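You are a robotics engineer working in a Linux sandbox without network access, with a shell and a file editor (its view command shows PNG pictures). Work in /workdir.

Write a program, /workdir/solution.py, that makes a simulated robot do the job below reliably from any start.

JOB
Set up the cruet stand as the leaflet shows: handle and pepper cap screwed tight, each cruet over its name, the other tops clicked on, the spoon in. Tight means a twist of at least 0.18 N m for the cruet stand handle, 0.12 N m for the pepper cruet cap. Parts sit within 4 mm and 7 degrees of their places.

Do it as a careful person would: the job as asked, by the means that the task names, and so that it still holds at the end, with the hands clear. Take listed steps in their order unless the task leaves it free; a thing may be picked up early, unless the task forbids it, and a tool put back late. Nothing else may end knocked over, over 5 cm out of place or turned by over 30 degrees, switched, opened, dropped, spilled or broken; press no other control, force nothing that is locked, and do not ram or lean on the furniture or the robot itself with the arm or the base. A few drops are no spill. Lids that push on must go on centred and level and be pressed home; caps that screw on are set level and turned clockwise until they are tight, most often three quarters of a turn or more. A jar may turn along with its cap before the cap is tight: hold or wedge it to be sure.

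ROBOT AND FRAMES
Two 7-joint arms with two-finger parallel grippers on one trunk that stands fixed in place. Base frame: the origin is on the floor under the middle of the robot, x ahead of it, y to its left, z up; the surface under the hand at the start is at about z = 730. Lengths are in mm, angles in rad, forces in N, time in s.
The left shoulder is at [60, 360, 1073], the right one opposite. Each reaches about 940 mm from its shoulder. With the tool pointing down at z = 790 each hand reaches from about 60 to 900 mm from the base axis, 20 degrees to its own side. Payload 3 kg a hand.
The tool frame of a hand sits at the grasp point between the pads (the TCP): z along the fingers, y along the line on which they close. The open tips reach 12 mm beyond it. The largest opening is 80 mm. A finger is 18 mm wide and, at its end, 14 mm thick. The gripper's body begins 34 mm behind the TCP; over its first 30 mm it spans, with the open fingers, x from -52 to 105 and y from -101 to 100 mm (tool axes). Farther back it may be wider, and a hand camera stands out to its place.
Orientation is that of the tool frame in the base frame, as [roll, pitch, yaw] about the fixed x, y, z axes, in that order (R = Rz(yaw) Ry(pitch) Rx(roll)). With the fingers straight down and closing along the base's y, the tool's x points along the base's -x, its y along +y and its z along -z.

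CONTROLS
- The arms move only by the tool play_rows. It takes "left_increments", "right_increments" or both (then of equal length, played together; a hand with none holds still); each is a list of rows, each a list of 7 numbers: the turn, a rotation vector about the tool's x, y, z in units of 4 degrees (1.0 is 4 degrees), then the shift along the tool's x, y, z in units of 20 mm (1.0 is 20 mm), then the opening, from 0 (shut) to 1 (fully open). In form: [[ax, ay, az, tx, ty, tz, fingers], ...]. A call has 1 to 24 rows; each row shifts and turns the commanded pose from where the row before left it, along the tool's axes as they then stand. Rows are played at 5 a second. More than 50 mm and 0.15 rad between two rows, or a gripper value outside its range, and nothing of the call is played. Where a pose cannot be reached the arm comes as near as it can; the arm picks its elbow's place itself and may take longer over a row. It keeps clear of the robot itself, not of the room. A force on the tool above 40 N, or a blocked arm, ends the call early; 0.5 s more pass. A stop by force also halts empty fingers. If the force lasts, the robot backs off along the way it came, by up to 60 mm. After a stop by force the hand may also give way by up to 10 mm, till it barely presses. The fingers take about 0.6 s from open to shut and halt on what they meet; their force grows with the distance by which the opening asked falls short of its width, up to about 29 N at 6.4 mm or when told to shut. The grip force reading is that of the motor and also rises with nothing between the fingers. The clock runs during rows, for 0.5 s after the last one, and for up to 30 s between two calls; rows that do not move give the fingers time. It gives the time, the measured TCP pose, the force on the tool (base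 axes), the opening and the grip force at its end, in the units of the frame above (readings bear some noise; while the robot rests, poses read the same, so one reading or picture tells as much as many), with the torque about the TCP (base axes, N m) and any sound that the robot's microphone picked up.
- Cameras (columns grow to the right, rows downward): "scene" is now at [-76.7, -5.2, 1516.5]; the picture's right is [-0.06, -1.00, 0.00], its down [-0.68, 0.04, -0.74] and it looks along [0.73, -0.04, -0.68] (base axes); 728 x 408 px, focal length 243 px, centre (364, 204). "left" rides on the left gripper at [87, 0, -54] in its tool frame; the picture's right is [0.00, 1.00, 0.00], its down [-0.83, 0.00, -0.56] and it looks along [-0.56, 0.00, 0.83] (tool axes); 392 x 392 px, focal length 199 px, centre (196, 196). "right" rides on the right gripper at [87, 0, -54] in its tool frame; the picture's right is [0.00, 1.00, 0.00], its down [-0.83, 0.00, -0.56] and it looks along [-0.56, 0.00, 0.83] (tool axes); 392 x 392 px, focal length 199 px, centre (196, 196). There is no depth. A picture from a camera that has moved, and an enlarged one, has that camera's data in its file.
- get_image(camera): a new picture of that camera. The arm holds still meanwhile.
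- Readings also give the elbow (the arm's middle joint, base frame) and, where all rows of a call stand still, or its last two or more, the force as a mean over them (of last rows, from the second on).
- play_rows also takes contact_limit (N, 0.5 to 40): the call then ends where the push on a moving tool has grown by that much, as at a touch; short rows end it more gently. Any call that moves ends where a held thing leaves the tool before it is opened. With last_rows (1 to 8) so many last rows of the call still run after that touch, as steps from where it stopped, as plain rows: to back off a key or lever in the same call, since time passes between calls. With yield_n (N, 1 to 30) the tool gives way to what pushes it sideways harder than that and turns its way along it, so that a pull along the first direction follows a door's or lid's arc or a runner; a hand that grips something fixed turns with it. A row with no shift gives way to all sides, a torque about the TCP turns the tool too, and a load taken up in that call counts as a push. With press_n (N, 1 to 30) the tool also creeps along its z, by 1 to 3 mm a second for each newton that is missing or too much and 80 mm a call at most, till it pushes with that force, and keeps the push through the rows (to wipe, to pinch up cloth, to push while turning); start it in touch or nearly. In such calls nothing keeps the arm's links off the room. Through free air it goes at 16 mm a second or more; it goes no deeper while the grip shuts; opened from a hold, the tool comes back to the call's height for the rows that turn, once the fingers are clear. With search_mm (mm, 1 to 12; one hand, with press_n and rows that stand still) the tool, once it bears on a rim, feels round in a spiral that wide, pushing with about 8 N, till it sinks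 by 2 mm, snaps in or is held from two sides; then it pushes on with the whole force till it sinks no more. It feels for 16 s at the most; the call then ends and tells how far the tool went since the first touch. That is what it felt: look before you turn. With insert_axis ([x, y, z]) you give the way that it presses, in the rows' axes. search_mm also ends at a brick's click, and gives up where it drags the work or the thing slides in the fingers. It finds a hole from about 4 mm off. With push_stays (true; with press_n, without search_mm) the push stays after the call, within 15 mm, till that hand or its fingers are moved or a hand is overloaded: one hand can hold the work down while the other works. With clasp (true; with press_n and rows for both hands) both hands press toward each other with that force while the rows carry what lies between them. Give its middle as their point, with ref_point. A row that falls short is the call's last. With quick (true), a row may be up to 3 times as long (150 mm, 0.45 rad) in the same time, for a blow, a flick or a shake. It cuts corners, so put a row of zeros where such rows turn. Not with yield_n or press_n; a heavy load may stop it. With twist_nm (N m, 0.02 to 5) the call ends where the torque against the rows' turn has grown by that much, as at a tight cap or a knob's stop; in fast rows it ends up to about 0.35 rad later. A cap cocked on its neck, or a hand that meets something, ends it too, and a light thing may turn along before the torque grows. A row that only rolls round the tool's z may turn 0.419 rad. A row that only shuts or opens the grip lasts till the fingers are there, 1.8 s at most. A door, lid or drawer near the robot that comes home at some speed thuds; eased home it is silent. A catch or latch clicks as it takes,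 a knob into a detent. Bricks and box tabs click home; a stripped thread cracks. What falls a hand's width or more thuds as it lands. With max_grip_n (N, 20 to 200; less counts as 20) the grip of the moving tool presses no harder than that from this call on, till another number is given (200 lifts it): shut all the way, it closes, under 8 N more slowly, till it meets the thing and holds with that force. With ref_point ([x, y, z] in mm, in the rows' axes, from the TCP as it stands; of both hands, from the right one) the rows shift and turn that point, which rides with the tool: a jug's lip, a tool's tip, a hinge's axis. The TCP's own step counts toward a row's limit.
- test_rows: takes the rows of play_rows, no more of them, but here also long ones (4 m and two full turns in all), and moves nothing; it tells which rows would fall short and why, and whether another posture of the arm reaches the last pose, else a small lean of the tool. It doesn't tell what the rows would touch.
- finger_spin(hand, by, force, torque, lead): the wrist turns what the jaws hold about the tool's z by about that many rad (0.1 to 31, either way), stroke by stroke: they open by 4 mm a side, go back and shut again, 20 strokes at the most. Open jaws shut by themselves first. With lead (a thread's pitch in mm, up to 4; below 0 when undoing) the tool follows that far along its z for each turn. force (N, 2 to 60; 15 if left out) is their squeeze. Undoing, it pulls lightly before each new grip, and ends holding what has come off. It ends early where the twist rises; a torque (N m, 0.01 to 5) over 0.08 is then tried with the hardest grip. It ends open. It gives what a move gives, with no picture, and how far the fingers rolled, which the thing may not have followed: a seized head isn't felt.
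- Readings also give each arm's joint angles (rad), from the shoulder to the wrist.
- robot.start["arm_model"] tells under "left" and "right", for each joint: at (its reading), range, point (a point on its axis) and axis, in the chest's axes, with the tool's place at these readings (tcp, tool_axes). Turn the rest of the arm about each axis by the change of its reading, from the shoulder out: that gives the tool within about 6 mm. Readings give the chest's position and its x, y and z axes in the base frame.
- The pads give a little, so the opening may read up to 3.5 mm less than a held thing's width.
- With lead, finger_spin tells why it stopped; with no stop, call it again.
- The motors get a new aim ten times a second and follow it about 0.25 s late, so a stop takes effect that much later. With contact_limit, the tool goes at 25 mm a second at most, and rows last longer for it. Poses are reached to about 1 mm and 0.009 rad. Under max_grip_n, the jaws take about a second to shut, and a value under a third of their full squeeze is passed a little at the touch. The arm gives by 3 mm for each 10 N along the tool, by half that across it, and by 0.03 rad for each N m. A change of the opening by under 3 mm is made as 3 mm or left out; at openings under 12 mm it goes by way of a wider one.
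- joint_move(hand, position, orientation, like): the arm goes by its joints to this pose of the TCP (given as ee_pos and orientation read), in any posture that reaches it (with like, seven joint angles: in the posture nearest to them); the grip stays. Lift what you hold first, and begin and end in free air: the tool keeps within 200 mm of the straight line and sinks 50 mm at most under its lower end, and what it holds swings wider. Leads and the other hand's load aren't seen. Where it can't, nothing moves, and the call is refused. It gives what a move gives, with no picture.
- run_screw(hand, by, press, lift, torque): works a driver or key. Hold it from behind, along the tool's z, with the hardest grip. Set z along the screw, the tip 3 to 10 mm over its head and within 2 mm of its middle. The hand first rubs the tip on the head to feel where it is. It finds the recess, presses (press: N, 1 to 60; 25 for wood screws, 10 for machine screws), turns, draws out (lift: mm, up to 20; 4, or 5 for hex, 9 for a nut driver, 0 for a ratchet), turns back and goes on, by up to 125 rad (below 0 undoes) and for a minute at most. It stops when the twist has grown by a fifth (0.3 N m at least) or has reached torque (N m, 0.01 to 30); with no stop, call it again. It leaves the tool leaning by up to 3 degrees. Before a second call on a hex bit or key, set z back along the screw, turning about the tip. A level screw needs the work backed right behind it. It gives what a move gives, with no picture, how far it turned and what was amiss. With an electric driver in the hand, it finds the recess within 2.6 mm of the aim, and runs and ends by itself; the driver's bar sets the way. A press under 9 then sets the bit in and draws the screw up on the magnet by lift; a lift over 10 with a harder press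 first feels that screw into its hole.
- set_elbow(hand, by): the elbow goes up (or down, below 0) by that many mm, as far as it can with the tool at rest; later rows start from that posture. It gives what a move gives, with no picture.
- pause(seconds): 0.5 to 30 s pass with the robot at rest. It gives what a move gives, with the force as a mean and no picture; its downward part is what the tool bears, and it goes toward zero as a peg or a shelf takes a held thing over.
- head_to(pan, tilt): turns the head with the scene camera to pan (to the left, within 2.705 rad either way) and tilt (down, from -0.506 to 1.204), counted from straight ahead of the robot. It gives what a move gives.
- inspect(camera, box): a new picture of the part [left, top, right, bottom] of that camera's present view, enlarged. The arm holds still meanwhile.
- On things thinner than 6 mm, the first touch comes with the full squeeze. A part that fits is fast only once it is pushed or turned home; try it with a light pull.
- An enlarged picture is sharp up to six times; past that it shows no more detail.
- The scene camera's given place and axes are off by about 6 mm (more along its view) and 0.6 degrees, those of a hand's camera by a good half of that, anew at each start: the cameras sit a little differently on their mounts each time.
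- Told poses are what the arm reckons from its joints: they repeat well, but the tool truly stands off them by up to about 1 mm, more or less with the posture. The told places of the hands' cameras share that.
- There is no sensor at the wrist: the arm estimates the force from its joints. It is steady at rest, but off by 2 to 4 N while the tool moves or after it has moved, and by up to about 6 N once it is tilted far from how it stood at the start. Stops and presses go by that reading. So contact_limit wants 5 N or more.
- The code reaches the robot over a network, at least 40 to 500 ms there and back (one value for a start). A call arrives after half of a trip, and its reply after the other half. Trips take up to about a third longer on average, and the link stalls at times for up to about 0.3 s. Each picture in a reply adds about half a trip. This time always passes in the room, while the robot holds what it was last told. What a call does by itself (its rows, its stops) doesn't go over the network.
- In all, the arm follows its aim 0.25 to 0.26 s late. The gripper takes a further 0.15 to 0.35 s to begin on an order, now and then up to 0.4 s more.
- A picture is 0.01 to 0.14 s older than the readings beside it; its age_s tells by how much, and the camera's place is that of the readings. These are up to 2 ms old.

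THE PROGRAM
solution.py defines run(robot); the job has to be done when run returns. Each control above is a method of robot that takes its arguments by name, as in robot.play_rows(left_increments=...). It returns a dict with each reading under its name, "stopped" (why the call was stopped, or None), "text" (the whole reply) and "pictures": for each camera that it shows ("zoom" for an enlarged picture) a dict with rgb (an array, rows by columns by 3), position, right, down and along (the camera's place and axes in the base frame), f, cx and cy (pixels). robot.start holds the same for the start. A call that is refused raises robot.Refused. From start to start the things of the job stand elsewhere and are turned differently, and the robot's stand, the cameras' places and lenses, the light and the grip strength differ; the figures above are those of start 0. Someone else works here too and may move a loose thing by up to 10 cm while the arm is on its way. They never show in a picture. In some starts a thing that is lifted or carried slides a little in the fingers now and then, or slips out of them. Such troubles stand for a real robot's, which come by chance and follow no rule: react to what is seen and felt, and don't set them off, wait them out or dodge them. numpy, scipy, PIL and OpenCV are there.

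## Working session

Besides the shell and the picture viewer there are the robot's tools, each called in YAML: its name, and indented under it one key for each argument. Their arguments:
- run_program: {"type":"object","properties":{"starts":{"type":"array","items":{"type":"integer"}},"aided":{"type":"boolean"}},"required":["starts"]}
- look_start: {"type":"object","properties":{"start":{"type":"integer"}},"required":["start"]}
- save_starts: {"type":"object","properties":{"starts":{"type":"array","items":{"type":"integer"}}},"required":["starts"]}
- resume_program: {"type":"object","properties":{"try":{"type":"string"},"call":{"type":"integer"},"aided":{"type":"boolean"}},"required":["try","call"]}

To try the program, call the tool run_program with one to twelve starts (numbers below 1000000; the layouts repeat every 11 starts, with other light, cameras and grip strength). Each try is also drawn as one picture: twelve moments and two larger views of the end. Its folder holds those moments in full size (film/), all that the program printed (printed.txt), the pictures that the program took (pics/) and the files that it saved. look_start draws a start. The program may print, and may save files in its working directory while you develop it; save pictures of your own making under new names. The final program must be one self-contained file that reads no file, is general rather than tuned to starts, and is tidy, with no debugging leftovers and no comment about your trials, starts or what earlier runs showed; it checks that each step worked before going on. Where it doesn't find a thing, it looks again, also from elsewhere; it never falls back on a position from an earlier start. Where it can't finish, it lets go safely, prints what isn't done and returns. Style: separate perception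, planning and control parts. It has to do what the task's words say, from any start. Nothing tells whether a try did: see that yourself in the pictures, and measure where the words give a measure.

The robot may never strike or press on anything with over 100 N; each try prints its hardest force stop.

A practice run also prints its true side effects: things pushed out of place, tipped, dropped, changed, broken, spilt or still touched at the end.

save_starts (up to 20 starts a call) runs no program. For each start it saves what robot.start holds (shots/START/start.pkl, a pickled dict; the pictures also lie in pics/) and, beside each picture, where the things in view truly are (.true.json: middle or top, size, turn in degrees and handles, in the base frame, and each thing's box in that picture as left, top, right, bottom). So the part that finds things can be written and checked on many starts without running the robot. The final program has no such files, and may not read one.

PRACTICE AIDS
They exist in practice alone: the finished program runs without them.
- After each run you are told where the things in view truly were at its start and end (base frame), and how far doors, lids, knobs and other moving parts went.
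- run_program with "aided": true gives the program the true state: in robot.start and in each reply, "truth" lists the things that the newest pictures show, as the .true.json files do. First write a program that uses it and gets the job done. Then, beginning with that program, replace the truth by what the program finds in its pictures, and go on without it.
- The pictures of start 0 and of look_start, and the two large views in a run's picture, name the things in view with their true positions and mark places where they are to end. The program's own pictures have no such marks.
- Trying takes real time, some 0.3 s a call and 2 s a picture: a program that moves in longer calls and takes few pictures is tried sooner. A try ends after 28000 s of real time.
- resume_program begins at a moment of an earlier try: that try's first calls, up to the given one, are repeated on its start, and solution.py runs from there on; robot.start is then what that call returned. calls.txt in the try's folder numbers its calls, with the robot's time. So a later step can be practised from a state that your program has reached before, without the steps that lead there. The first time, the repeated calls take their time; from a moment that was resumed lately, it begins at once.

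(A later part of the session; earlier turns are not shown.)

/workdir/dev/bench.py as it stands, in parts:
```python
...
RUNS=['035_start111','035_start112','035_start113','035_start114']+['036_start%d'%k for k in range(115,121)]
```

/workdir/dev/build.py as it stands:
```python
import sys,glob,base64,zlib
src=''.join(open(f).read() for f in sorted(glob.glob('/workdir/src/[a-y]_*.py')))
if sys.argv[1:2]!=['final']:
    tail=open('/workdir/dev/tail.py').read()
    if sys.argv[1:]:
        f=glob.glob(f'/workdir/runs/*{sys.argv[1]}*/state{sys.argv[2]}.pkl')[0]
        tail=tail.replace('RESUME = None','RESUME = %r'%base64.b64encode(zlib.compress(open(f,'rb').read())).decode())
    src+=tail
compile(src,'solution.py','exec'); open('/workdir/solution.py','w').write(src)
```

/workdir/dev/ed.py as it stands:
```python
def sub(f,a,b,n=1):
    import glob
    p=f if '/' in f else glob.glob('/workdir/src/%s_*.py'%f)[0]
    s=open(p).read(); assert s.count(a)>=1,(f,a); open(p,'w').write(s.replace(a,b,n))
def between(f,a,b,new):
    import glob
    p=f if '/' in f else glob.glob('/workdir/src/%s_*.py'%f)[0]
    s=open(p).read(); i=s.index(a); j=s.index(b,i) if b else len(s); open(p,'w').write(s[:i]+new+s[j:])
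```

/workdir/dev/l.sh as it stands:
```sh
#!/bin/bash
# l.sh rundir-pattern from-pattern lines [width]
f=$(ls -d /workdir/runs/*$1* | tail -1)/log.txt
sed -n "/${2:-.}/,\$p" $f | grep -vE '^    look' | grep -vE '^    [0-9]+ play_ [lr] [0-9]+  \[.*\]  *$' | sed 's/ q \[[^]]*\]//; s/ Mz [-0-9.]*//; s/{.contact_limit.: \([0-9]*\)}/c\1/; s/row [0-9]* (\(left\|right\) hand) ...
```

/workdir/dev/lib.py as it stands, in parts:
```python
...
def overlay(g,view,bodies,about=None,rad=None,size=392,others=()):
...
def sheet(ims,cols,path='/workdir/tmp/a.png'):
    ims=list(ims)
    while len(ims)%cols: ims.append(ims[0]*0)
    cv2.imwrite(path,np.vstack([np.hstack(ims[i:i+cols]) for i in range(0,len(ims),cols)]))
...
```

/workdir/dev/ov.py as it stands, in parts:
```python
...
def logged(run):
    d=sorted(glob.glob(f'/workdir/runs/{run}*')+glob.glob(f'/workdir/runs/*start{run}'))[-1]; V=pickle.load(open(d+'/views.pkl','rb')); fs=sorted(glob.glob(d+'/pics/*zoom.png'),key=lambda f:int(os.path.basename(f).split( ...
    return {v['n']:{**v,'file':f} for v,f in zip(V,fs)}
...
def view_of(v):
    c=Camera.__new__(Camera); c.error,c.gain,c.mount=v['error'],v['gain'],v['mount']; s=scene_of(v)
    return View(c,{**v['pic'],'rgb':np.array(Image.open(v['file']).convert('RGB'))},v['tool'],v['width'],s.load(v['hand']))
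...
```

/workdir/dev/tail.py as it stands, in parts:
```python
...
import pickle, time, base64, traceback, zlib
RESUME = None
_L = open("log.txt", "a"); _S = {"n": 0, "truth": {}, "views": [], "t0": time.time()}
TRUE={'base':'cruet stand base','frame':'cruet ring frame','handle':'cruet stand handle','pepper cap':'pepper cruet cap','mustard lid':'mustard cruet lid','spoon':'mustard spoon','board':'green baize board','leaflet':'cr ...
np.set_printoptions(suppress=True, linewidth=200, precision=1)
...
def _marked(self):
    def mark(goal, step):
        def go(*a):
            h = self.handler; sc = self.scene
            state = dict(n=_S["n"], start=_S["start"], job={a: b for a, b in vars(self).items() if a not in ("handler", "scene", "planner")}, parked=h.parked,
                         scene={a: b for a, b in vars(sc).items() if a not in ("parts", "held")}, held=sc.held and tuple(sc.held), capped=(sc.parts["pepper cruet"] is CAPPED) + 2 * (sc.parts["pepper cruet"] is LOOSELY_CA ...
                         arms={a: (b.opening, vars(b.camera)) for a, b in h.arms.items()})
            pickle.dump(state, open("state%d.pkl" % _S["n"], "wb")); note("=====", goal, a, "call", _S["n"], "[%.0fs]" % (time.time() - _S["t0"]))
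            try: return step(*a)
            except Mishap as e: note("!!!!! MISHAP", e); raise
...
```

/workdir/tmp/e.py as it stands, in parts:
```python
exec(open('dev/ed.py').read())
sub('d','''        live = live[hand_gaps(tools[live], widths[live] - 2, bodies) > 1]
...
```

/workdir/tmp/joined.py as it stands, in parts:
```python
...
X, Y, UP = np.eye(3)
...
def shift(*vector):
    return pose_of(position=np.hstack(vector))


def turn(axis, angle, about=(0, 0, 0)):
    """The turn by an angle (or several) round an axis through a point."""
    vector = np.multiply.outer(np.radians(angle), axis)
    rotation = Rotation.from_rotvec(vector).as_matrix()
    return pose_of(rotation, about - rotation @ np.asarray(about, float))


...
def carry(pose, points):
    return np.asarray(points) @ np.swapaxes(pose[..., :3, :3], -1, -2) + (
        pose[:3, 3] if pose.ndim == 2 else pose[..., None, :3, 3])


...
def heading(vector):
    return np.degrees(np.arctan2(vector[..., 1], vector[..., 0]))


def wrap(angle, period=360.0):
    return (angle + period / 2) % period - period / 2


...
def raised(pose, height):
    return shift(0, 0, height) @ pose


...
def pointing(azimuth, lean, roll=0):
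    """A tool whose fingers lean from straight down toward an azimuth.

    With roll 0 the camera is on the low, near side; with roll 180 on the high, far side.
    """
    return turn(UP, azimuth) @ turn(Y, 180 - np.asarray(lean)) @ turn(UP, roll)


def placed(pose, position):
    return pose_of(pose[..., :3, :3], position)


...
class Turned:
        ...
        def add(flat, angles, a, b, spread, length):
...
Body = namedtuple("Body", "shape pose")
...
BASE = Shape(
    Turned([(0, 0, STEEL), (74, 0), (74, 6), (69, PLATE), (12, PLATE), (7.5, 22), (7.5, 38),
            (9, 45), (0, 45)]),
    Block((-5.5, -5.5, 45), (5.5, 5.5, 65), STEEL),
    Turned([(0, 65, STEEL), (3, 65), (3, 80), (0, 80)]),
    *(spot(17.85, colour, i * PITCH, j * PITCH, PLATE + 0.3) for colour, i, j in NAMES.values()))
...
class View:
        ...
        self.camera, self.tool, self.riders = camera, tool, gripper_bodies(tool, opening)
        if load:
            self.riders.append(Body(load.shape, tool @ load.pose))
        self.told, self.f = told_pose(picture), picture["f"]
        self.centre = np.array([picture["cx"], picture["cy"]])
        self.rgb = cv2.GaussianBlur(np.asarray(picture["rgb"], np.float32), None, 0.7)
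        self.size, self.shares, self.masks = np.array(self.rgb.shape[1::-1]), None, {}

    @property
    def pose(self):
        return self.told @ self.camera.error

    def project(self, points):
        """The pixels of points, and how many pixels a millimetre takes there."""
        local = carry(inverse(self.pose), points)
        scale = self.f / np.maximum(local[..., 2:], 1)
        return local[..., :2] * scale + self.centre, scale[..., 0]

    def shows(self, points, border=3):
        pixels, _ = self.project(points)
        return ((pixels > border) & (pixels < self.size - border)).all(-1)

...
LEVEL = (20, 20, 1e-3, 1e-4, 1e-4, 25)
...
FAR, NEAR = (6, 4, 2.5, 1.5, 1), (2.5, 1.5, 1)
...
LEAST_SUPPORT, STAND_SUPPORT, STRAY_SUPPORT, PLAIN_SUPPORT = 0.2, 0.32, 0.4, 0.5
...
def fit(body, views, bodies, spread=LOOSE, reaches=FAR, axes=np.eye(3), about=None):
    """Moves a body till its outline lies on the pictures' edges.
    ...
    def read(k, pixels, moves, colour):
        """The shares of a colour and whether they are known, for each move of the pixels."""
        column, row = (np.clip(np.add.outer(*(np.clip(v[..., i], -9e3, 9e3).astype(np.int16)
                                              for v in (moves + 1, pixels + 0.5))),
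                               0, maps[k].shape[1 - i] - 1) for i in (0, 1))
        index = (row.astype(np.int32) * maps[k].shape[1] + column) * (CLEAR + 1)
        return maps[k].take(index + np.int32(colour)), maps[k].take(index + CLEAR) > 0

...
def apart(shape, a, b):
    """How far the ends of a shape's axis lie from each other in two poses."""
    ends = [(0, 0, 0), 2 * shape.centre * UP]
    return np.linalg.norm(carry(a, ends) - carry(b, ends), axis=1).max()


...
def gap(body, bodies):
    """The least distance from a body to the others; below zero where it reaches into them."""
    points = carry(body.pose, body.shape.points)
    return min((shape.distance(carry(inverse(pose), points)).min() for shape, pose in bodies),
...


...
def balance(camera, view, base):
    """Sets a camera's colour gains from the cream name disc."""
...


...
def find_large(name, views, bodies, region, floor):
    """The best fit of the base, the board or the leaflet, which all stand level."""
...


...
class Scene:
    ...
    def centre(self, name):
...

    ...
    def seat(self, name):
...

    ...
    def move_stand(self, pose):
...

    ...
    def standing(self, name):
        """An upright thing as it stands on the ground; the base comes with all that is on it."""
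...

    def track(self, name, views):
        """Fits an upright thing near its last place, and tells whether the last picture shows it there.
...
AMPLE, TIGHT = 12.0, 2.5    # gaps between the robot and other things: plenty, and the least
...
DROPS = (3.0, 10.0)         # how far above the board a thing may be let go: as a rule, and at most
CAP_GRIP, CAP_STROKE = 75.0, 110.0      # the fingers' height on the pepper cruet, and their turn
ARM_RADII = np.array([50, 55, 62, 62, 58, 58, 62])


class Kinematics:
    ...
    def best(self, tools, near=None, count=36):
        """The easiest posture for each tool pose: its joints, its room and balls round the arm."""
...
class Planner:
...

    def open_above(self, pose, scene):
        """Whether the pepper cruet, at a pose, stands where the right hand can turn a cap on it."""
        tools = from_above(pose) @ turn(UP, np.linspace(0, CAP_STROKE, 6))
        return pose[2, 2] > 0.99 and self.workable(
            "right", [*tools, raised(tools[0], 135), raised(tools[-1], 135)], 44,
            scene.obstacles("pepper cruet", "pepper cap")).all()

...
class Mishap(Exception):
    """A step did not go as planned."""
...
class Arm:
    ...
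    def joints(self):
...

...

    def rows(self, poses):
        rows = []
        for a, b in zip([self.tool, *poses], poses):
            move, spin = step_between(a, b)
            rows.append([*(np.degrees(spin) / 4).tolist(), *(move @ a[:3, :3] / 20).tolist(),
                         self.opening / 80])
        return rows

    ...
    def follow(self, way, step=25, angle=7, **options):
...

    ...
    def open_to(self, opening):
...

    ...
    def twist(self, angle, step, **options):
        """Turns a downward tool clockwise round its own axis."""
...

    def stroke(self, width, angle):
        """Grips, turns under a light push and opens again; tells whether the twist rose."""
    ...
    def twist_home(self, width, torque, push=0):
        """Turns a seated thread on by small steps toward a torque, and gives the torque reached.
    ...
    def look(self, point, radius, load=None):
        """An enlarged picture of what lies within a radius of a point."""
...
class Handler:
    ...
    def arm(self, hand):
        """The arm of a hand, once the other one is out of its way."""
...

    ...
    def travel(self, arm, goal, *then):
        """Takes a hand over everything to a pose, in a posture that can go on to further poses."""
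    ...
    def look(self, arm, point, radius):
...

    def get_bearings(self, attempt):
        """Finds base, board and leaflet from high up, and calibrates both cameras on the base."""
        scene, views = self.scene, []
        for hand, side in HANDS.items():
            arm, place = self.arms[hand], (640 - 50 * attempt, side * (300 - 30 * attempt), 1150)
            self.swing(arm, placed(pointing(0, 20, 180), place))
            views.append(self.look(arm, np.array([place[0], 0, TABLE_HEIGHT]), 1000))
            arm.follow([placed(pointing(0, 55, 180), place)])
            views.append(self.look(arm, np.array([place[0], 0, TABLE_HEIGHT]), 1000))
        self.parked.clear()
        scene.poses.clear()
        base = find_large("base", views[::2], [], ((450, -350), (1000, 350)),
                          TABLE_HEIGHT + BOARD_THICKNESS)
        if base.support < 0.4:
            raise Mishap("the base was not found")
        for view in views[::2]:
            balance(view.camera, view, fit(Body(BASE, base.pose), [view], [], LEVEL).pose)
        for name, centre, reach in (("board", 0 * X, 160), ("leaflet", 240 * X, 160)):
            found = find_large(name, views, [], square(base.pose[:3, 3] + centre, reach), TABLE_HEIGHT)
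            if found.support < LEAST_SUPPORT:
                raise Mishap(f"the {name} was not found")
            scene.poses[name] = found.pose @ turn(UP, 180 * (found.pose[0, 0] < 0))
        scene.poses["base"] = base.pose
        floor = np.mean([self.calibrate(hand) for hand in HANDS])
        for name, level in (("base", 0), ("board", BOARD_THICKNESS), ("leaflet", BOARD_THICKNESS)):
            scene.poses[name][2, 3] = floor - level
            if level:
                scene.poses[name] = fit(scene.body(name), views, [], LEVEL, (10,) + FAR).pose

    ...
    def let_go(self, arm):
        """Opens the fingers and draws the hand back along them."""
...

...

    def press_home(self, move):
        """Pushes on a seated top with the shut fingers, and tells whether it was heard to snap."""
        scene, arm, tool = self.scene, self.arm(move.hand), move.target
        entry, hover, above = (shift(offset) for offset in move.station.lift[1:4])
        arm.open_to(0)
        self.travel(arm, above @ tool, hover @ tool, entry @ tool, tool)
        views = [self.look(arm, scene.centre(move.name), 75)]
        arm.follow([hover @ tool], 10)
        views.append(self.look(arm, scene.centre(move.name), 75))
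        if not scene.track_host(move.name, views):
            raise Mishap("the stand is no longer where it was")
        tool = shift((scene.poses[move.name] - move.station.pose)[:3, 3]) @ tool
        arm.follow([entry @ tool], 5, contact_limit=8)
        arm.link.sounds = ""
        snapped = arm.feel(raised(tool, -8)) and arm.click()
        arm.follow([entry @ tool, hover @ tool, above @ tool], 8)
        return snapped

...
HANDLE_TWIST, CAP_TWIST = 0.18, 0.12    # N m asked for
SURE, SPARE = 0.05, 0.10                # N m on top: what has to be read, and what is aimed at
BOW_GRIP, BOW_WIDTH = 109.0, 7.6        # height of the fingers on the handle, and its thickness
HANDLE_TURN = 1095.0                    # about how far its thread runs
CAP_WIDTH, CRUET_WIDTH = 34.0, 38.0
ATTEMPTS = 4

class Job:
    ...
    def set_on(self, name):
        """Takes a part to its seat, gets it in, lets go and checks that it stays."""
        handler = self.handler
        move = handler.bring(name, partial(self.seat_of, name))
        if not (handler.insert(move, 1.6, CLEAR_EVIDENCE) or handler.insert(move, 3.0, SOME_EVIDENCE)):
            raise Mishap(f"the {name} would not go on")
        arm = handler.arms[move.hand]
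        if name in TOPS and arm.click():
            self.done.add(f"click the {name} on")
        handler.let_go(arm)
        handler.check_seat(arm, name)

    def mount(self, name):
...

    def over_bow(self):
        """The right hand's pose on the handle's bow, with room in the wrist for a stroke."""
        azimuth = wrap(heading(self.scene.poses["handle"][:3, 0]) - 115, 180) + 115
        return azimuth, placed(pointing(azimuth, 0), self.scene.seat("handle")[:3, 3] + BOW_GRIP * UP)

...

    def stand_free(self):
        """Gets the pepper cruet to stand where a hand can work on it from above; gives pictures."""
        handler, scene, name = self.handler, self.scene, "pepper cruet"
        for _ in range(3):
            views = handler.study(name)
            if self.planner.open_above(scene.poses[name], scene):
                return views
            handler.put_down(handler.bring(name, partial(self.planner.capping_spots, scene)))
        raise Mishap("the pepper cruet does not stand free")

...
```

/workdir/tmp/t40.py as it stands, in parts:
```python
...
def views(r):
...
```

```bash
cd /workdir && python - <<'E'
exec(open('dev/ed.py').read())
sub('d','''    def open_above(self, pose, scene):''','''    def turner(self, point):
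        """The hand that works on a point from above with more ease, after the room in its joints."""
        return max((arm.best(placed(pointing(0, 0), point))[1][0], hand) for hand, arm in self.arms.items())

    def slide_nearer(self, scene):
        """The shortest free slide of the stand that lets a hand turn its handle, if it needs one."""
        (shape, base), things = scene.standing("base")
        for length, direction in product(range(0, 101, 20), turn(UP, (180, 135, 225))[:, :3, 0]):
            slide = shift(length * direction)
            if self.turner(carry(slide @ scene.seat("handle"), BOW_GRIP * UP))[0] > 0.15:
                if length == 0 or gap(Body(shape, slide @ base), things) > TIGHT:
                    return slide if length else None
        return None

    def open_above(self, pose, scene):''')
sub('d','''CAP_GRIP, CAP_STROKE = 75.0, 110.0      # the fingers' height on the pepper cruet, and their turn
''','''CAP_GRIP, CAP_STROKE = 75.0, 110.0      # the fingers' height on the pepper cruet, and their turn
BOW_GRIP = 109.0                        # their height on the handle
STROKE_ENDS = {"left": -205.0, "right": -50.0}  # how far clockwise a hand turns from above
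''')
sub('g','''BOW_GRIP, BOW_WIDTH = 109.0, 7.6        # height of the fingers on the handle, and its thickness
HANDLE_TURN = 1095.0                    # about how far its thread runs
CAP_WIDTH, CRUET_WIDTH = 34.0, 38.0
''','''HANDLE_TURN = 1095.0                    # about how far the handle's thread runs
BOW_WIDTH, CAP_WIDTH, CRUET_WIDTH = 7.6, 34.0, 38.0
''')
sub('g','''            self.done.add(f"click the {name} on")
        handler.let_go(arm)''','''            self.done.add(f"click the {name} on")
        if name == "handle":
            handler.draw_stand_nearer(arm)
        handler.let_go(arm)''')
sub('f','''    def press_home(self, move):''','''    def draw_stand_nearer(self, arm):
        """Slides the stand by the held handle, if no hand could turn that where it stands."""
        slide = self.planner.slide_nearer(self.scene)
        if slide is not None:
            arm.follow([slide @ arm.tool], 4)
            self.scene.move_stand(slide @ self.scene.poses["base"])

    def press_home(self, move):''')
between('g','    def over_bow(self):','    def stand_free(self):','''    def over_bow(self, hand):
        """A hand's pose on the handle's bow, and how far its wrist can turn on from there."""
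        room = (heading(self.scene.poses["handle"][:3, 0]) - STROKE_ENDS[hand] - 75) % 180 + 75
        point = carry(self.scene.seat("handle"), BOW_GRIP * UP)
        return placed(pointing(STROKE_ENDS[hand] + room, 0), point), room

    def tighten_handle(self):
        """Turns the bow from above, stroke by stroke, and by small steps once it may be seated."""
        handler, scene = self.handler, self.scene
        _, hand = self.planner.turner(carry(scene.seat("handle"), BOW_GRIP * UP))
        arm, (tool, room) = handler.arm(hand), self.over_bow(hand)
        arm.open_to(62)
        handler.travel(arm, raised(tool, 40), *(tool @ turn(UP, np.linspace(0, room, 4))))
        if not scene.track("base", [handler.look(arm, scene.centre("base"), 90)]):
            raise Mishap("the stand is no longer where it was")
        ahead, rose, torque = HANDLE_TURN, False, 0
        while torque < HANDLE_TWIST + SURE:
            if ahead < -HANDLE_TURN:
                raise Mishap("the handle did not get tight")
            tool, room = self.over_bow(hand)
            arm.twist(arm.wrist_room - room, 20)
            arm.follow([tool], 8, contact_limit=8)
            if rose or -60 < ahead < 3:
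                torque = arm.twist_home(BOW_WIDTH, HANDLE_TWIST + SPARE, 15)
                print("handle", torque, ahead)
                rose = torque > 0.08
            else:
                rose = arm.stroke(BOW_WIDTH, min(180, room, ahead if ahead > 0 else 180))
            ahead -= max(room - arm.wrist_room, 20 * rose)
            scene.poses["handle"] = placed(turn(UP, heading(arm.tool[:3, 0])), scene.seat("handle")[:3, 3])
        scene.poses["handle"] = raised(scene.poses["handle"], -3)
        arm.follow([raised(arm.tool, 40)], 15)

''')
sub('e','''    def rows(self, poses):''','''    @property
    def wrist_room(self):
        """How far a downward tool can still turn clockwise."""
        return wrap(heading(-self.tool[:3, 0]) - STROKE_ENDS[self.hand] - 120) + 120

    def rows(self, poses):''')
E
python dev/build.py && dev/l.sh 036_start116 . 3; ls runs/036_start116/pics | head -8
```

```text
===== find the things () call 0 [0s]
!!!!! MISHAP the base was not found
recover [18s]
000_left.json
000_left.png
000_right.json
000_right.png
000_scene.json
000_scene.png
006_zoom.json
006_zoom.png
```

```bash
cd /workdir && export OMP_NUM_THREADS=1 OPENBLAS_NUM_THREADS=1 && cat > tmp/t49.py <<'E'
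exec(open('dev/bench.py').read())
ims=[]
for r in RUNS+['037_start%d'%k for k in (121,122,123,124,125,127)]:
    Lg=logged(r); ks=sorted(Lg); V=[view_of(Lg[k]) for k in ks[:4]]
    f=find_large('base',V[::2],[],((450,-350),(1000,350)),742); print(r,'%.2f %.0f'%(f.support,f.seen),f.pose is not None and f.pose[:3,3],flush=True)
    if r.endswith('116'): ims=[overlay(g,v,[Body(BASE,f.pose)],size=600) for v in V[::2]]
sheet(ims,2)
E
python tmp/t49.py
```

```text
035_start111 0.56 2084 [760.14  14.19 742.  ]
035_start112 0.43 2007 [728.73  88.73 742.  ]
035_start113 0.67 2104 [745.06  36.03 742.  ]
035_start114 0.51 2100 [740.43  43.33 742.  ]
036_start115 0.60 1797 [735.57 116.27 742.  ]
036_start116 0.42 2095 [747.54  44.56 742.  ]
036_start117 0.51 2097 [741.86  39.2  742.  ]
036_start118 0.51 2091 [749.67  45.51 742.  ]
036_start119 0.62 1957 [747.85 -84.12 742.  ]
036_start120 0.59 2093 [746.73 -10.49 742.  ]
037_start121 0.46 2112 [737.21 -56.67 742.  ]
037_start122 0.55 2079 [758.07  11.39 742.  ]
037_start123 0.56 2028 [725.07  89.07 742.  ]
037_start124 0.47 2102 [748.55  40.58 742.  ]
037_start125 0.47 2096 [749.57  43.9  742.  ]
037_start127 0.59 2105 [744.21  40.01 742.  ]
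```

View /workdir/tmp/a.png

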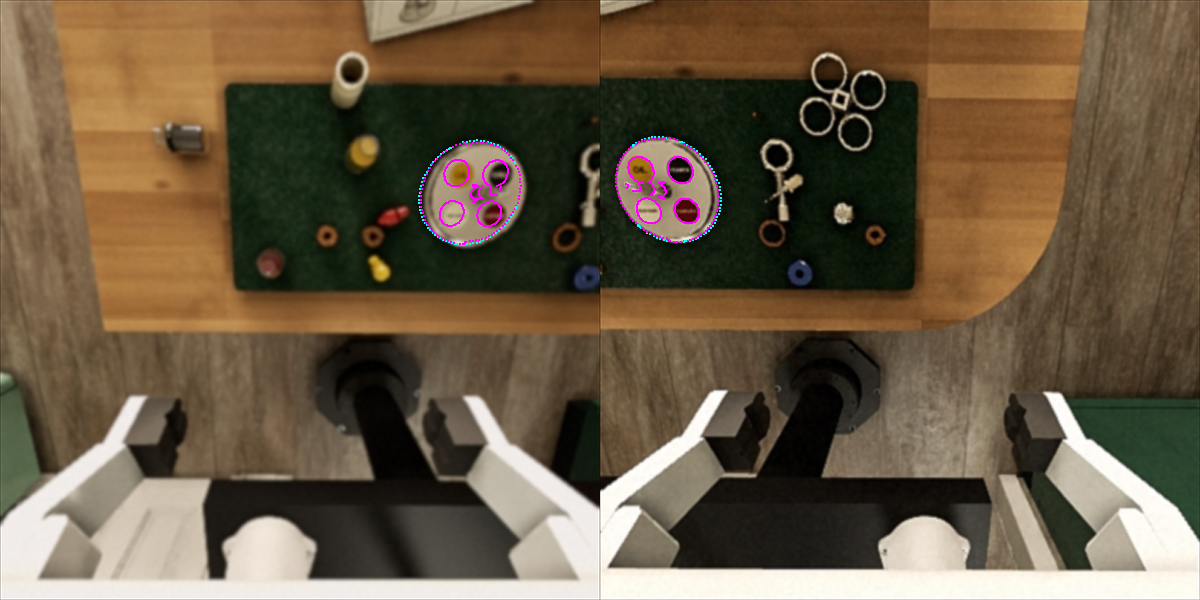

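```bash
cd /workdir && export OMP_NUM_THREADS=1 OPENBLAS_NUM_THREADS=1 && python - <<'E'
exec(open('dev/ed.py').read())
sub('f','''        if base.support < 0.4:
            raise Mishap("the base was not found")
        for view in views[::2]:
            balance(view.camera, view, fit(Body(BASE, base.pose), [view], [], LEVEL).pose)
''','''        for view in views[::2]:
            alone = fit(Body(BASE, base.pose), [view], [], LEVEL, (12,) + FAR) if base.support else base
            if alone.support < STAND_SUPPORT:
                raise Mishap("the base was not found")
            balance(view.camera, view, alone.pose)
''')
E
cat > tmp/t49.py <<'E'
exec(open('dev/bench.py').read())
for r in RUNS+['037_start%d'%k for k in (121,122,123,124,125,127)]:
    Lg=logged(r); ks=sorted(Lg); V=[view_of(Lg[k]) for k in ks[:4]]
    f=find_large('base',V[::2],[],((450,-350),(1000,350)),742); A=[fit(Body(BASE,f.pose),[v],[],LEVEL,(12,)+FAR) for v in V[::2]]
    W=[fit(Body(BASE,f.pose@turn(UP,a)),[V[0]],[],LEVEL,(12,)+FAR).support for a in (90,180)]
    print(r,'%.2f'%f.support,['%.2f'%a.support for a in A],'%.1f'%apart(BASE,A[0].pose,A[1].pose),'turned',np.array(W),flush=True)
E
python tmp/t49.py
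```

```text
035_start111 0.56 ['0.62', '0.63'] 4.7 turned [0.44 0.44]
035_start112 0.43 ['0.58', '0.55'] 11.0 turned [0.43 0.41]
035_start113 0.67 ['0.65', '0.70'] 1.5 turned [0.47 0.47]
035_start114 0.51 ['0.68', '0.69'] 7.3 turned [0.47 0.47]
036_start115 0.60 ['0.57', '0.72'] 2.5 turned [0.44 0.41]
036_start116 0.42 ['0.54', '0.57'] 8.1 turned [0.38 0.38]
036_start117 0.51 ['0.61', '0.64'] 6.4 turned [0.45 0.44]
036_start118 0.51 ['0.68', '0.65'] 9.2 turned [0.47 0.47]
036_start119 0.62 ['0.68', '0.65'] 3.2 turned [0.42 0.42]
036_start120 0.59 ['0.68', '0.62'] 4.1 turned [0.49 0.47]
037_start121 0.46 ['0.69', '0.66'] 15.3 turned [0.48 0.48]
037_start122 0.55 ['0.63', '0.69'] 6.2 turned [0.45 0.44]
037_start123 0.56 ['0.66', '0.58'] 4.8 turned [0.5  0.46]
037_start124 0.47 ['0.65', '0.61'] 12.1 turned [0.47 0.45]
037_start125 0.47 ['0.68', '0.61'] 13.4 turned [0.48 0.47]
037_start127 0.59 ['0.67', '0.66'] 4.6 turned [0.48 0.47]
```

```bash
cd /workdir && python - <<'E'
exec(open('dev/ed.py').read())
sub('dev/tail.py','RESUME = None\n','RESUME = None\nSTOP = None\n')
sub('dev/tail.py','            try: return step(*a)','            if goal == STOP: raise SystemExit\n            try: return step(*a)')
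sub('dev/build.py',"    src+=tail","    if sys.argv[3:]: tail=tail.replace('STOP = None','STOP = %r'%sys.argv[3])\n    src+=tail")
E
grep ===== runs/037_start123/log.txt | head -6; head -3 runs/037_start123/calls.txt; grep -n "^2[0-9][0-9] " runs/037_start123/calls.txt | head -2
```

```text
===== find the things () call 0 [0s]
===== make room () call 155 [362s]
===== mount the frame () call 155 [412s]
===== mount the handle () call 199 [485s]
===== tighten the handle () call 286 [598s]
===== tighten the handle () call 309 [639s]
1 1.2 s play_rows
2 6.1 s joint_move
3 7.2 s pause
200:200 319.3 s test_rows
201:201 322.3 s play_rows
```

```bash
cd /workdir && python dev/build.py 037_start123 199 "set the cap on" && sed -i 's/BOW_GRIP \* UP))\[0\] > 0.15:/BOW_GRIP * UP))[0] > 1.05:/' solution.py && grep -n "> 1.05" solution.py
```

```text
1450:            if self.turner(carry(slide @ scene.seat("handle"), BOW_GRIP * UP))[0] > 1.05:
```

resume_program:
  try: "037_start123"
  call: 199
  aided: true

```text
start 123: the program ran to its end; ended at 632 s after 194 calls; force stops 0; side effects: none; picture: runs/038_start123/film.png
truly, at the start (base frame, mm): cruet stand base middle [725.0, 91.0, 782.0], turned -90.0 degrees; cruet ring frame middle [783.0, -241.0, 752.0], turned -143.0 degrees; oil cruet middle [844.0, 43.0, 784.0], turned 103.0 degrees; vinegar cruet middle [735.0, 331.0, 784.0], turned 99.0 degrees; pepper cruet middle [783.0, 421.0, 777.0], turned -152.0 degrees; mustard cruet middle [916.0, 256.0, 755.0], turned 85.0 degrees; mustard spoon middle [625.0, -69.0, 751.0], turned 53.0 degrees; cruet stand handle middle [677.0, -177.0, 749.0], turned 95.0 degrees; oil stopper middle [610.0, 251.0, 752.0], turned 103.0 degrees; vinegar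 stopper middle [767.0, 191.0, 752.0], turned 171.0 degrees; pepper cruet cap middle [698.0, -96.0, 755.0], turned -156.0 degrees; mustard cruet lid middle [882.0, -68.0, 746.0], turned -102.0 degrees; green baize board middle [725.0, 91.0, 758.0], turned -90.0 degrees
truly, at the end (base frame, mm): cruet stand base middle [686.0, 90.0, 782.0], turned -92.0 degrees; cruet ring frame middle [686.0, 90.0, 797.0], turned -92.0 degrees; oil cruet middle [845.0, 43.0, 784.0], turned 103.0 degrees; vinegar cruet middle [735.0, 331.0, 784.0], turned 99.0 degrees; pepper cruet middle [783.0, 421.0, 777.0], turned -152.0 degrees; mustard cruet middle [916.0, 256.0, 755.0], turned 85.0 degrees; mustard spoon middle [625.0, -69.0, 751.0], turned 53.0 degrees; cruet stand handle middle [686.0, 90.0, 866.0], turned 96.0 degrees; oil stopper middle [610.0, 251.0, 752.0], turned 103.0 degrees; vinegar stopper middle [767.0, 191.0, 752.0], turned 171.0 degrees; pepper cruet cap middle [698.0, -96.0, 755.0], turned -156.0 degrees; mustard cruet lid middle [883.0, -68.0, 746.0], turned -102.0 degrees; green baize board middle [726.0, 91.0, 758.0], turned -90.0 degrees; cruet stand leaflet middle [1045.0, 175.0, 863.0], turned -88.0 degrees
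handle short 10.5
handle short 10.0
handle short 11.8
handle short 12.0
handle short 12.1
handle short 12.1
handle short 1.0
handle 0.42000000000000004 -0.6030279930716631
```

```bash
cd /workdir; python dev/build.py; dev/l.sh 038_start123 "insert handle" 130 170 | grep -v "play_ [lr] [0-9]* c8" | cut -c1-170 | head -70
```

```text
insert handle right [ 795.6 -129.4  759.4] az89 l32 r180 -> [716.7  85.1 854.5] az35 l60 r0 [143s]
   refit_held handle s0.25 seen 104 err [-2.3  0.6 -0.2] t0/1 y125/128@0 in tool [35.  -0.  30.5] lean -60.0
   track base True 1 views s0.62/0.60 seen 675/707 err [-2.5  2.6  0.4] t0/0 y-1/-90@0
   refit_held handle s0.27 seen 90 err [-2.4  0.4  0.3] t0/1 y124/128@0 in tool [34.7 -0.3 30.4] lean -59.9
   track base True 2 views s0.48/0.39 seen 1519/851 err [-2.3  2.7  0.4] t0/0 y-1/-90@0
   refit_held handle s0.23 seen 84 err [-1.9  0.5  0.3] t0/1 y124/128@0 in tool [34.7 -0.7 30.4] lean -59.9
   track base True 3 views s0.42/0.33 seen 2345/810 err [-2.   2.8  0.2] t0/0 y-1/-90@0
    276 play_ r 19 c6 [716.   88.5 866. ] az34 l60 r0 F [-0.6  0.9 -2.8] w 8.8 touch 
    279 play_ r 19 c6 [717.   88.2 865.5] az35 l60 r0 F [-0.9  0.4 -2.3] w 8.8 touch 
    282 play_ r 19 c6 [716.1  90.9 867.3] az34 l60 r0 F [ 0.4  2.1 -1.5] w 8.8 touch 
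    285 play_ r 20 c6 [714.8  90.5 867.5] az34 l60 r0 F [ 0.   0.7 -0.7] w 8.8 touch 
    288 play_ r 20 c6 [713.9  89.4 867.6] az34 l60 r0 F [-0.3  0.7 -1.1] w 8.8 touch 
    291 play_ r 20 c6 [714.1  87.3 867.6] az34 l60 r0 F [ 0.   1.8 -0.5] w 8.8 touch 
    294 play_ r 20 c6 [716.3  87.7 856.5] az34 l60 r0 F [-0.7  2.  -1. ] w 9.0 touch 
let_go [174s]
check_seat handle [176s]
   track base True 2 views s0.46/0.55 seen 664/449 err [-2.1  2.5  0. ] t0/0 y-0/-90@0
   is_seated handle True s0.36 seen 927 off [-1.3 -1.9  0.5] 2.4 err [-2.1  2.5 -1.4] t0/0 y125/128@0
===== tighten the handle () call 302 [178s]
   track base True 1 views s0.53/0.54 seen 1609/1614 err [ 0.1 -1.6  1.2] t0/0 y0/-90@0
    318 play_ l 4 {'press_n': 10} [686.3  89.9 920.9] az-55 l0 r0 F [-1.8  2.7 10.5] w 7.5  
    319 play_ l 21 {'press_n': 10, 'twist_nm': 0.3} [686.   90.3 920.3] az155 l0 r0 F [-1.1  0.3  8.6] w 7.5  
    326 play_ l 4 {'press_n': 10} [686.3  89.7 919.9] az-25 l0 r0 F [-1.5  2.3  9.7] w 7.5  
    327 play_ l 24 {'press_n': 10, 'twist_nm': 0.3} [686.5  89.8 919.2] az155 l0 r0 F [-1.4  0.4 10.5] w 7.5  
    334 play_ l 4 {'press_n': 10} [686.4  89.6 919.9] az-25 l0 r0 F [-2.   0.6  9.7] w 7.5  
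    335 play_ l 24 {'press_n': 10, 'twist_nm': 0.3} [686.4  89.6 919.1] az155 l0 r0 F [-1.8  2.   9.7] w 7.5  
    342 play_ l 4 {'press_n': 10} [686.   89.2 920. ] az-26 l0 r0 F [-1.6  1.6 10.3] w 7.5  
    343 play_ l 24 {'press_n': 10, 'twist_nm': 0.3} [686.5  89.  919.4] az155 l0 r0 F [-0.6  1.9  9.7] w 7.5  
    350 play_ l 4 {'press_n': 10} [686.7  88.6 920.2] az-25 l0 r0 F [-3.2  1.5 11.4] w 7.5  
    351 play_ l 24 {'press_n': 10, 'twist_nm': 0.3} [686.   89.  919.5] az154 l0 r0 F [ 0.7  2.6 10.8] w 7.5  
    358 play_ l 4 {'press_n': 10} [685.9  89.4 919.8] az-26 l0 r0 F [-2.4  0.5 10.1] w 7.5  
    359 play_ l 24 {'press_n': 10, 'twist_nm': 0.3} [687.2  89.2 919.1] az155 l0 r0 F [ 0.8 -3.4  8.9] w 7.5  
    366 play_ l 4 {'press_n': 10} [686.4  88.6 919.8] az-26 l0 r0 F [-2.9  0.9 11.1] w 7.2  
    367 play_ l 6 {'press_n': 10, 'twist_nm': 0.3} [686.8  88.6 919.7] az-70 l0 r0 F [-3.4  3.1  7.4] w 7.2  
    374 play_ l 4 {'press_n': 15} [686.3  89.8 920.2] az-71 l0 r0 F [-2.1  2.6 14.5] w 7.2  
    376 play_ l 2 {'press_n': 15} [686.4  89.8 920.1] az-73 l0 r0 F [-2.   2.4 14.8] w 7.2  
    378 play_ l 2 {'press_n': 15} [686.4  89.7 920.1] az-75 l0 r0 F [-1.3  3.  17.3] w 7.5  
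    380 play_ l 2 {'press_n': 15} [686.5  89.7 920. ] az-77 l0 r0 F [-1.1  0.6 13.9] w 7.5  
    382 play_ l 2 {'press_n': 15} [686.6  89.7 920. ] az-78 l0 r0 F [-2.3  1.4 16.2] w 7.5  
    384 play_ l 2 {'press_n': 15} [686.7  89.6 919.9] az-80 l0 r0 F [-1.  -0.9 14.9] w 7.5  
    386 play_ l 2 {'press_n': 15} [686.7  89.6 919.8] az-82 l0 r0 F [-0.9  1.3 13.6] w 7.5  
    388 play_ l 2 {'press_n': 15} [686.6  89.3 919.2] az-84 l0 r0 F [-2.2  2.  15.3] w 7.8  
    390 play_ l 8 {'press_n': 1} [685.6  89.8 919.2] az-85 l0 r0 F [ 0.2 -0.6  1.2] w 7.5  
===== set the cap on () call 393 [288s]
END [288s]
```

run_program:
  starts: [126,128,129,130,131,134]
  aided: true

```text
start 126: the program ran to its end; ended at 2169 s after 1225 calls; force stops 0; side effects: none; picture: runs/039_start126/film.png
truly, at the start (base frame, mm): cruet stand base middle [736.0, 112.0, 782.0], turned -89.0 degrees; cruet ring frame middle [851.0, -201.0, 752.0], turned 49.0 degrees; oil cruet middle [849.0, 112.0, 784.0], turned -95.0 degrees; vinegar cruet middle [664.0, 443.0, 784.0], turned 152.0 degrees; pepper cruet middle [875.0, 393.0, 777.0], turned -122.0 degrees; mustard cruet middle [852.0, 240.0, 774.0], turned -42.0 degrees; cruet stand handle middle [643.0, -57.0, 749.0], turned 7.0 degrees; oil stopper middle [613.0, 178.0, 752.0], turned -160.0 degrees; vinegar stopper middle [738.0, 219.0, 752.0], turned 2.0 degrees; pepper cruet cap middle [632.0, -174.0, 755.0], turned 50.0 degrees; mustard cruet lid middle [774.0, -34.0, 750.0], turned 54.0 degrees; green baize board middle [736.0, 112.0, 758.0], turned -89.0 degrees
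truly, at the end (base frame, mm): cruet stand base middle [684.0, 77.0, 782.0], turned -91.0 degrees; cruet ring frame middle [684.0, 78.0, 797.0], turned 89.0 degrees; oil cruet middle [712.0, 107.0, 798.0], turned -147.0 degrees; vinegar cruet middle [654.0, 49.0, 798.0], turned 105.0 degrees; pepper cruet middle [712.0, 50.0, 791.0], turned -99.0 degrees; mustard cruet middle [656.0, 106.0, 788.0], turned -65.0 degrees; mustard spoon middle [656.0, 107.0, 822.0], turned 174.0 degrees; cruet stand handle middle [684.0, 77.0, 866.0], turned 94.0 degrees; oil stopper middle [712.0, 107.0, 847.0], turned 80.0 degrees; vinegar stopper middle [654.0, 49.0, 850.0], turned -143.0 degrees; pepper cruet cap middle [712.0, 50.0, 829.0], turned -56.0 degrees; mustard cruet lid middle [656.0, 106.0, 822.0], turned -79.0 degrees
While trying to mount the frame: the base is no longer where it was.
frame short 1.9
While trying to mount the handle: there is nothing under the handle.
handle short -0.2
handle 0.13999999999999999 552.964279919126
handle 0.04000000000000001 532.964279919126
handle 0.19 -0.6185927754086435
handle 0.52 -20.618592775408644
pepper cap short -0.2
cap 0.36
oil cruet short 0.3
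vinegar cruet short -0.7
pepper cruet short 0.1
mustard cruet short 0.4
oil stopper short 1.8
vinegar stopper short 0.6
mustard lid short -0.2
spoon short -0.3

start 128: the program ran to its end; ended at 2079 s after 1036 calls; force stops 0; side effects: none; picture: runs/039_start128/film.png
truly, at the start (base frame, mm): cruet stand base middle [745.0, 40.0, 782.0], turned -90.0 degrees; cruet ring frame middle [871.0, -182.0, 752.0], turned -95.0 degrees; oil cruet middle [872.0, 253.0, 784.0], turned 96.0 degrees; vinegar cruet middle [746.0, 315.0, 784.0], turned -170.0 degrees; pepper cruet middle [795.0, 234.0, 777.0], turned 60.0 degrees; mustard cruet middle [890.0, 96.0, 774.0], turned -70.0 degrees; mustard spoon middle [632.0, -273.0, 751.0], turned -107.0 degrees; cruet stand handle middle [614.0, -200.0, 749.0], turned -92.0 degrees; oil stopper middle [629.0, -2.0, 752.0], turned -21.0 degrees; vinegar stopper middle [714.0, 192.0, 752.0], turned -1.0 degrees; pepper cruet cap middle [720.0, -305.0, 755.0], turned 131.0 degrees; mustard cruet lid middle [686.0, -226.0, 750.0], turned -138.0 degrees; green baize board middle [745.0, 40.0, 758.0], turned -90.0 degrees
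truly, at the end (base frame, mm): cruet stand base middle [746.0, 38.0, 782.0], turned -88.0 degrees; cruet ring frame middle [746.0, 38.0, 797.0], turned -89.0 degrees; oil cruet middle [774.0, 67.0, 798.0], turned 54.0 degrees; vinegar cruet middle [717.0, 9.0, 798.0], turned 167.0 degrees; pepper cruet middle [775.0, 9.0, 791.0], turned 38.0 degrees; mustard cruet middle [717.0, 66.0, 788.0], turned -18.0 degrees; mustard spoon middle [717.0, 67.0, 822.0], turned 98.0 degrees; cruet stand handle middle [746.0, 38.0, 866.0], turned 82.0 degrees; oil stopper middle [774.0, 67.0, 847.0], turned 71.0 degrees; vinegar stopper middle [717.0, 9.0, 850.0], turned -178.0 degrees; pepper cruet cap middle [775.0, 9.0, 829.0], turned 27.0 degrees; mustard cruet lid middle [717.0, 66.0, 822.0], turned -91.0 degrees
frame short 4.0
handle short 10.0
handle short 10.3
handle short 9.4
handle short 0.2
handle 0.16 -0.11666353102449989
handle 0.38 -20.1166635310245
pepper cap short 5.1
cap 0.41
oil cruet short 0.5
vinegar cruet short 0.1
pepper cruet short -0.0
mustard cruet short 0.2
oil stopper short 1.6
vinegar stopper short 1.3
mustard lid short 0.3
spoon short -0.8

start 129: the program ran to its end; ended at 2273 s after 1110 calls; force stops 0; side effects: none; picture: runs/039_start129/film.png
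truly, at the start (base frame, mm): cruet stand base middle [745.0, 40.0, 782.0], turned -90.0 degrees; cruet ring frame middle [785.0, -186.0, 752.0], turned 174.0 degrees; oil cruet middle [798.0, 400.0, 784.0], turned 116.0 degrees; vinegar cruet middle [543.0, 227.0, 747.0], turned -95.0 degrees; pepper cruet middle [884.0, 44.0, 777.0], turned 126.0 degrees; mustard cruet middle [880.0, 380.0, 774.0], turned 82.0 degrees; mustard spoon middle [674.0, -162.0, 751.0], turned -155.0 degrees; cruet stand handle middle [617.0, -270.0, 749.0], turned 150.0 degrees; oil stopper middle [731.0, 363.0, 752.0], turned -85.0 degrees; vinegar stopper middle [716.0, 197.0, 752.0], turned 9.0 degrees; pepper cruet cap middle [738.0, -315.0, 755.0], turned -105.0 degrees; mustard cruet lid middle [626.0, -128.0, 750.0], turned 78.0 degrees; green baize board middle [745.0, 40.0, 758.0], turned -90.0 degrees
truly, at the end (base frame, mm): cruet stand base middle [745.0, 40.0, 782.0], turned -91.0 degrees; cruet ring frame middle [745.0, 41.0, 797.0], turned 178.0 degrees; oil cruet middle [774.0, 68.0, 798.0], turned 86.0 degrees; vinegar cruet middle [715.0, 14.0, 798.0], turned 152.0 degrees; pepper cruet middle [774.0, 13.0, 791.0], turned -172.0 degrees; mustard cruet middle [719.0, 70.0, 788.0], turned 45.0 degrees; mustard spoon middle [719.0, 70.0, 822.0], turned 63.0 degrees; cruet stand handle middle [745.0, 40.0, 866.0], turned 84.0 degrees; oil stopper middle [774.0, 68.0, 847.0], turned 97.0 degrees; vinegar stopper middle [715.0, 14.0, 850.0], turned 94.0 degrees; pepper cruet cap middle [774.0, 13.0, 829.0], turned -167.0 degrees; mustard cruet lid middle [719.0, 70.0, 822.0], turned 93.0 degrees
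frame short 2.3
handle short 0.6
handle 0.19 -0.4799796823645863
handle 0.44 -20.479979682364586
pepper cap short 0.3
cap 0.53
oil cruet short 0.2
vinegar cruet short 1.7
pepper cruet short 0.6
mustard cruet short 1.2
oil stopper short 2.4
solution.py:1786: UserWarning: Gimbal lock detected. Setting third angle to zero since it is not possible to uniquely determine all angles.
  self.swing(arm, high, lowest)
vinegar stopper short -0.0
mustard lid short 0.1
spoon short -0.3

start 130: the program ran to its end; ended at 2605 s after 1156 calls; force stops 0; side effects: none; picture: runs/039_start130/film.png
truly, at the start (base frame, mm): cruet stand base middle [746.0, -86.0, 782.0], turned -89.0 degrees; cruet ring frame middle [855.0, -362.0, 752.0], turned -162.0 degrees; oil cruet middle [793.0, 221.0, 784.0], turned 104.0 degrees; vinegar cruet middle [537.0, -10.0, 749.0], turned 90.0 degrees; pepper cruet middle [885.0, 81.0, 777.0], turned -5.0 degrees; mustard cruet middle [887.0, 242.0, 774.0], turned -154.0 degrees; mustard spoon middle [635.0, -260.0, 751.0], turned -76.0 degrees; cruet stand handle middle [640.0, -408.0, 749.0], turned 173.0 degrees; oil stopper middle [622.0, 164.0, 752.0], turned -102.0 degrees; vinegar stopper middle [752.0, 30.0, 752.0], turned 2.0 degrees; pepper cruet cap middle [739.0, -318.0, 755.0], turned -18.0 degrees; mustard cruet lid middle [687.0, -237.0, 751.0], turned -89.0 degrees; green baize board middle [746.0, -86.0, 758.0], turned -89.0 degrees
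truly, at the end (base frame, mm): cruet stand base middle [747.0, -87.0, 782.0], turned -89.0 degrees; cruet ring frame middle [747.0, -87.0, 797.0], turned -180.0 degrees; oil cruet middle [775.0, -58.0, 798.0], turned 107.0 degrees; vinegar cruet middle [718.0, -116.0, 798.0], turned 20.0 degrees; pepper cruet middle [776.0, -115.0, 791.0], turned -172.0 degrees; mustard cruet middle [717.0, -59.0, 788.0], turned 169.0 degrees; mustard spoon middle [717.0, -60.0, 822.0], turned 97.0 degrees; cruet stand handle middle [747.0, -87.0, 866.0], turned 82.0 degrees; oil stopper middle [775.0, -58.0, 847.0], turned 80.0 degrees; vinegar stopper middle [718.0, -116.0, 850.0], turned -171.0 degrees; pepper cruet cap middle [776.0, -115.0, 829.0], turned 56.0 degrees; mustard cruet lid middle [717.0, -59.0, 822.0], turned 69.0 degrees
frame short 2.3
While trying to mount the handle: the handle is no longer where it was.
solution.py:1786: UserWarning: Gimbal lock detected. Setting third angle to zero since it is not possible to uniquely determine all angles.
  self.swing(arm, high, lowest)
handle short -0.4
handle 0.22000000000000003 -0.24784380560930686
handle 0.48 -20.247843805609307
While trying to set the cap on: the pepper cruet is no longer where it was.
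pepper cap short 0.3
cap 0.37
oil cruet short 0.8
vinegar cruet short 1.0
pepper cruet short -0.3
mustard cruet short 0.7
oil stopper short 0.6
vinegar stopper short 1.7
While trying to mount the mustard lid: the right hand fell short: out of reach.
mustard lid short 0.5
spoon short -1.4

start 131: the program ran to its end; ended at 1960 s after 964 calls; force stops 0; side effects: none; picture: runs/039_start131/film.png
truly, at the start (base frame, mm): cruet stand base middle [745.0, -10.0, 782.0], turned -90.0 degrees; cruet ring frame middle [795.0, -358.0, 752.0], turned 3.0 degrees; oil cruet middle [882.0, 257.0, 784.0], turned -143.0 degrees; vinegar cruet middle [627.0, 133.0, 784.0], turned -146.0 degrees; pepper cruet middle [894.0, -39.0, 777.0], turned 168.0 degrees; mustard cruet middle [768.0, 277.0, 774.0], turned -52.0 degrees; mustard spoon middle [619.0, -333.0, 751.0], turned -126.0 degrees; cruet stand handle middle [826.0, -185.0, 749.0], turned 2.0 degrees; oil stopper middle [616.0, 254.0, 752.0], turned 86.0 degrees; vinegar stopper middle [763.0, 102.0, 752.0], turned -95.0 degrees; pepper cruet cap middle [624.0, -214.0, 755.0], turned 54.0 degrees; mustard cruet lid middle [907.0, -186.0, 744.0], turned -121.0 degrees; green baize board middle [745.0, -10.0, 758.0], turned -90.0 degrees
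truly, at the end (base frame, mm): cruet stand base middle [745.0, -9.0, 782.0], turned -93.0 degrees; cruet ring frame middle [745.0, -9.0, 797.0], turned -4.0 degrees; oil cruet middle [776.0, 17.0, 798.0], turned 176.0 degrees; vinegar cruet middle [714.0, -36.0, 798.0], turned -167.0 degrees; pepper cruet middle [771.0, -39.0, 791.0], turned 168.0 degrees; mustard cruet middle [718.0, 20.0, 788.0], turned -64.0 degrees; mustard spoon middle [718.0, 20.0, 822.0], turned 61.0 degrees; cruet stand handle middle [745.0, -9.0, 866.0], turned 82.0 degrees; oil stopper middle [776.0, 17.0, 847.0], turned 97.0 degrees; vinegar stopper middle [714.0, -36.0, 850.0], turned 167.0 degrees; pepper cruet cap middle [771.0, -39.0, 829.0], turned -45.0 degrees; mustard cruet lid middle [718.0, 20.0, 822.0], turned 172.0 degrees
frame short 1.7
solution.py:1786: UserWarning: Gimbal lock detected. Setting third angle to zero since it is not possible to uniquely determine all angles.
  self.swing(arm, high, lowest)
handle short -0.3
handle 0.15 -0.33361393915350845
handle 0.39999999999999997 -20.33361393915351
pepper cap short 0.7
cap 0.6599999999999999
oil cruet short 0.2
vinegar cruet short 1.6
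pepper cruet short 0.4
mustard cruet short 0.8
oil stopper short 1.8
vinegar stopper short 2.1
mustard lid short -0.9
spoon short -1.4

start 134: the program ran to its end; ended at 2195 s after 1219 calls; force stops 0; side effects: none; picture: runs/039_start134/film.png
truly, at the start (base frame, mm): cruet stand base middle [725.0, 91.0, 782.0], turned -90.0 degrees; cruet ring frame middle [783.0, -241.0, 752.0], turned -143.0 degrees; oil cruet middle [844.0, 43.0, 784.0], turned 103.0 degrees; vinegar cruet middle [735.0, 331.0, 784.0], turned 99.0 degrees; pepper cruet middle [783.0, 421.0, 777.0], turned -152.0 degrees; mustard cruet middle [916.0, 256.0, 755.0], turned 85.0 degrees; mustard spoon middle [625.0, -69.0, 751.0], turned 53.0 degrees; cruet stand handle middle [677.0, -177.0, 749.0], turned 95.0 degrees; oil stopper middle [610.0, 251.0, 752.0], turned 103.0 degrees; vinegar stopper middle [767.0, 191.0, 752.0], turned 171.0 degrees; pepper cruet cap middle [698.0, -96.0, 755.0], turned -156.0 degrees; mustard cruet lid middle [882.0, -68.0, 746.0], turned -102.0 degrees; green baize board middle [725.0, 91.0, 758.0], turned -90.0 degrees
truly, at the end (base frame, mm): cruet stand base middle [725.0, 90.0, 782.0], turned -90.0 degrees; cruet ring frame middle [725.0, 90.0, 797.0], turned -91.0 degrees; oil cruet middle [755.0, 118.0, 798.0], turned 35.0 degrees; vinegar cruet middle [696.0, 63.0, 798.0], turned 72.0 degrees; pepper cruet middle [752.0, 61.0, 791.0], turned -124.0 degrees; mustard cruet middle [697.0, 120.0, 788.0], turned 53.0 degrees; mustard spoon middle [697.0, 121.0, 822.0], turned 19.0 degrees; cruet stand handle middle [725.0, 90.0, 866.0], turned 81.0 degrees; oil stopper middle [755.0, 118.0, 847.0], turned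 80.0 degrees; vinegar stopper middle [696.0, 63.0, 850.0], turned -156.0 degrees; pepper cruet cap middle [752.0, 61.0, 829.0], turned 102.0 degrees; mustard cruet lid middle [697.0, 120.0, 822.0], turned -145.0 degrees
While trying to mount the frame: the right hand lost what it held.
frame short 2.6
handle short 12.5
handle short 10.7
handle short 12.0
handle short 12.3
handle short 12.5
handle short 12.3
handle short 12.1
handle short 12.3
handle short 2.1
handle 0.15000000000000002 -0.3656937056680931
handle 0.45 -20.365693705668093
pepper cap short 0.5
cap 0.6
oil cruet short 0.5
vinegar cruet short 0.7
pepper cruet short -0.0
mustard cruet short 0.5
oil stopper short 1.9
vinegar stopper short 8.6
vinegar stopper short -0.3
mustard lid short -1.4
spoon short -1.8
```

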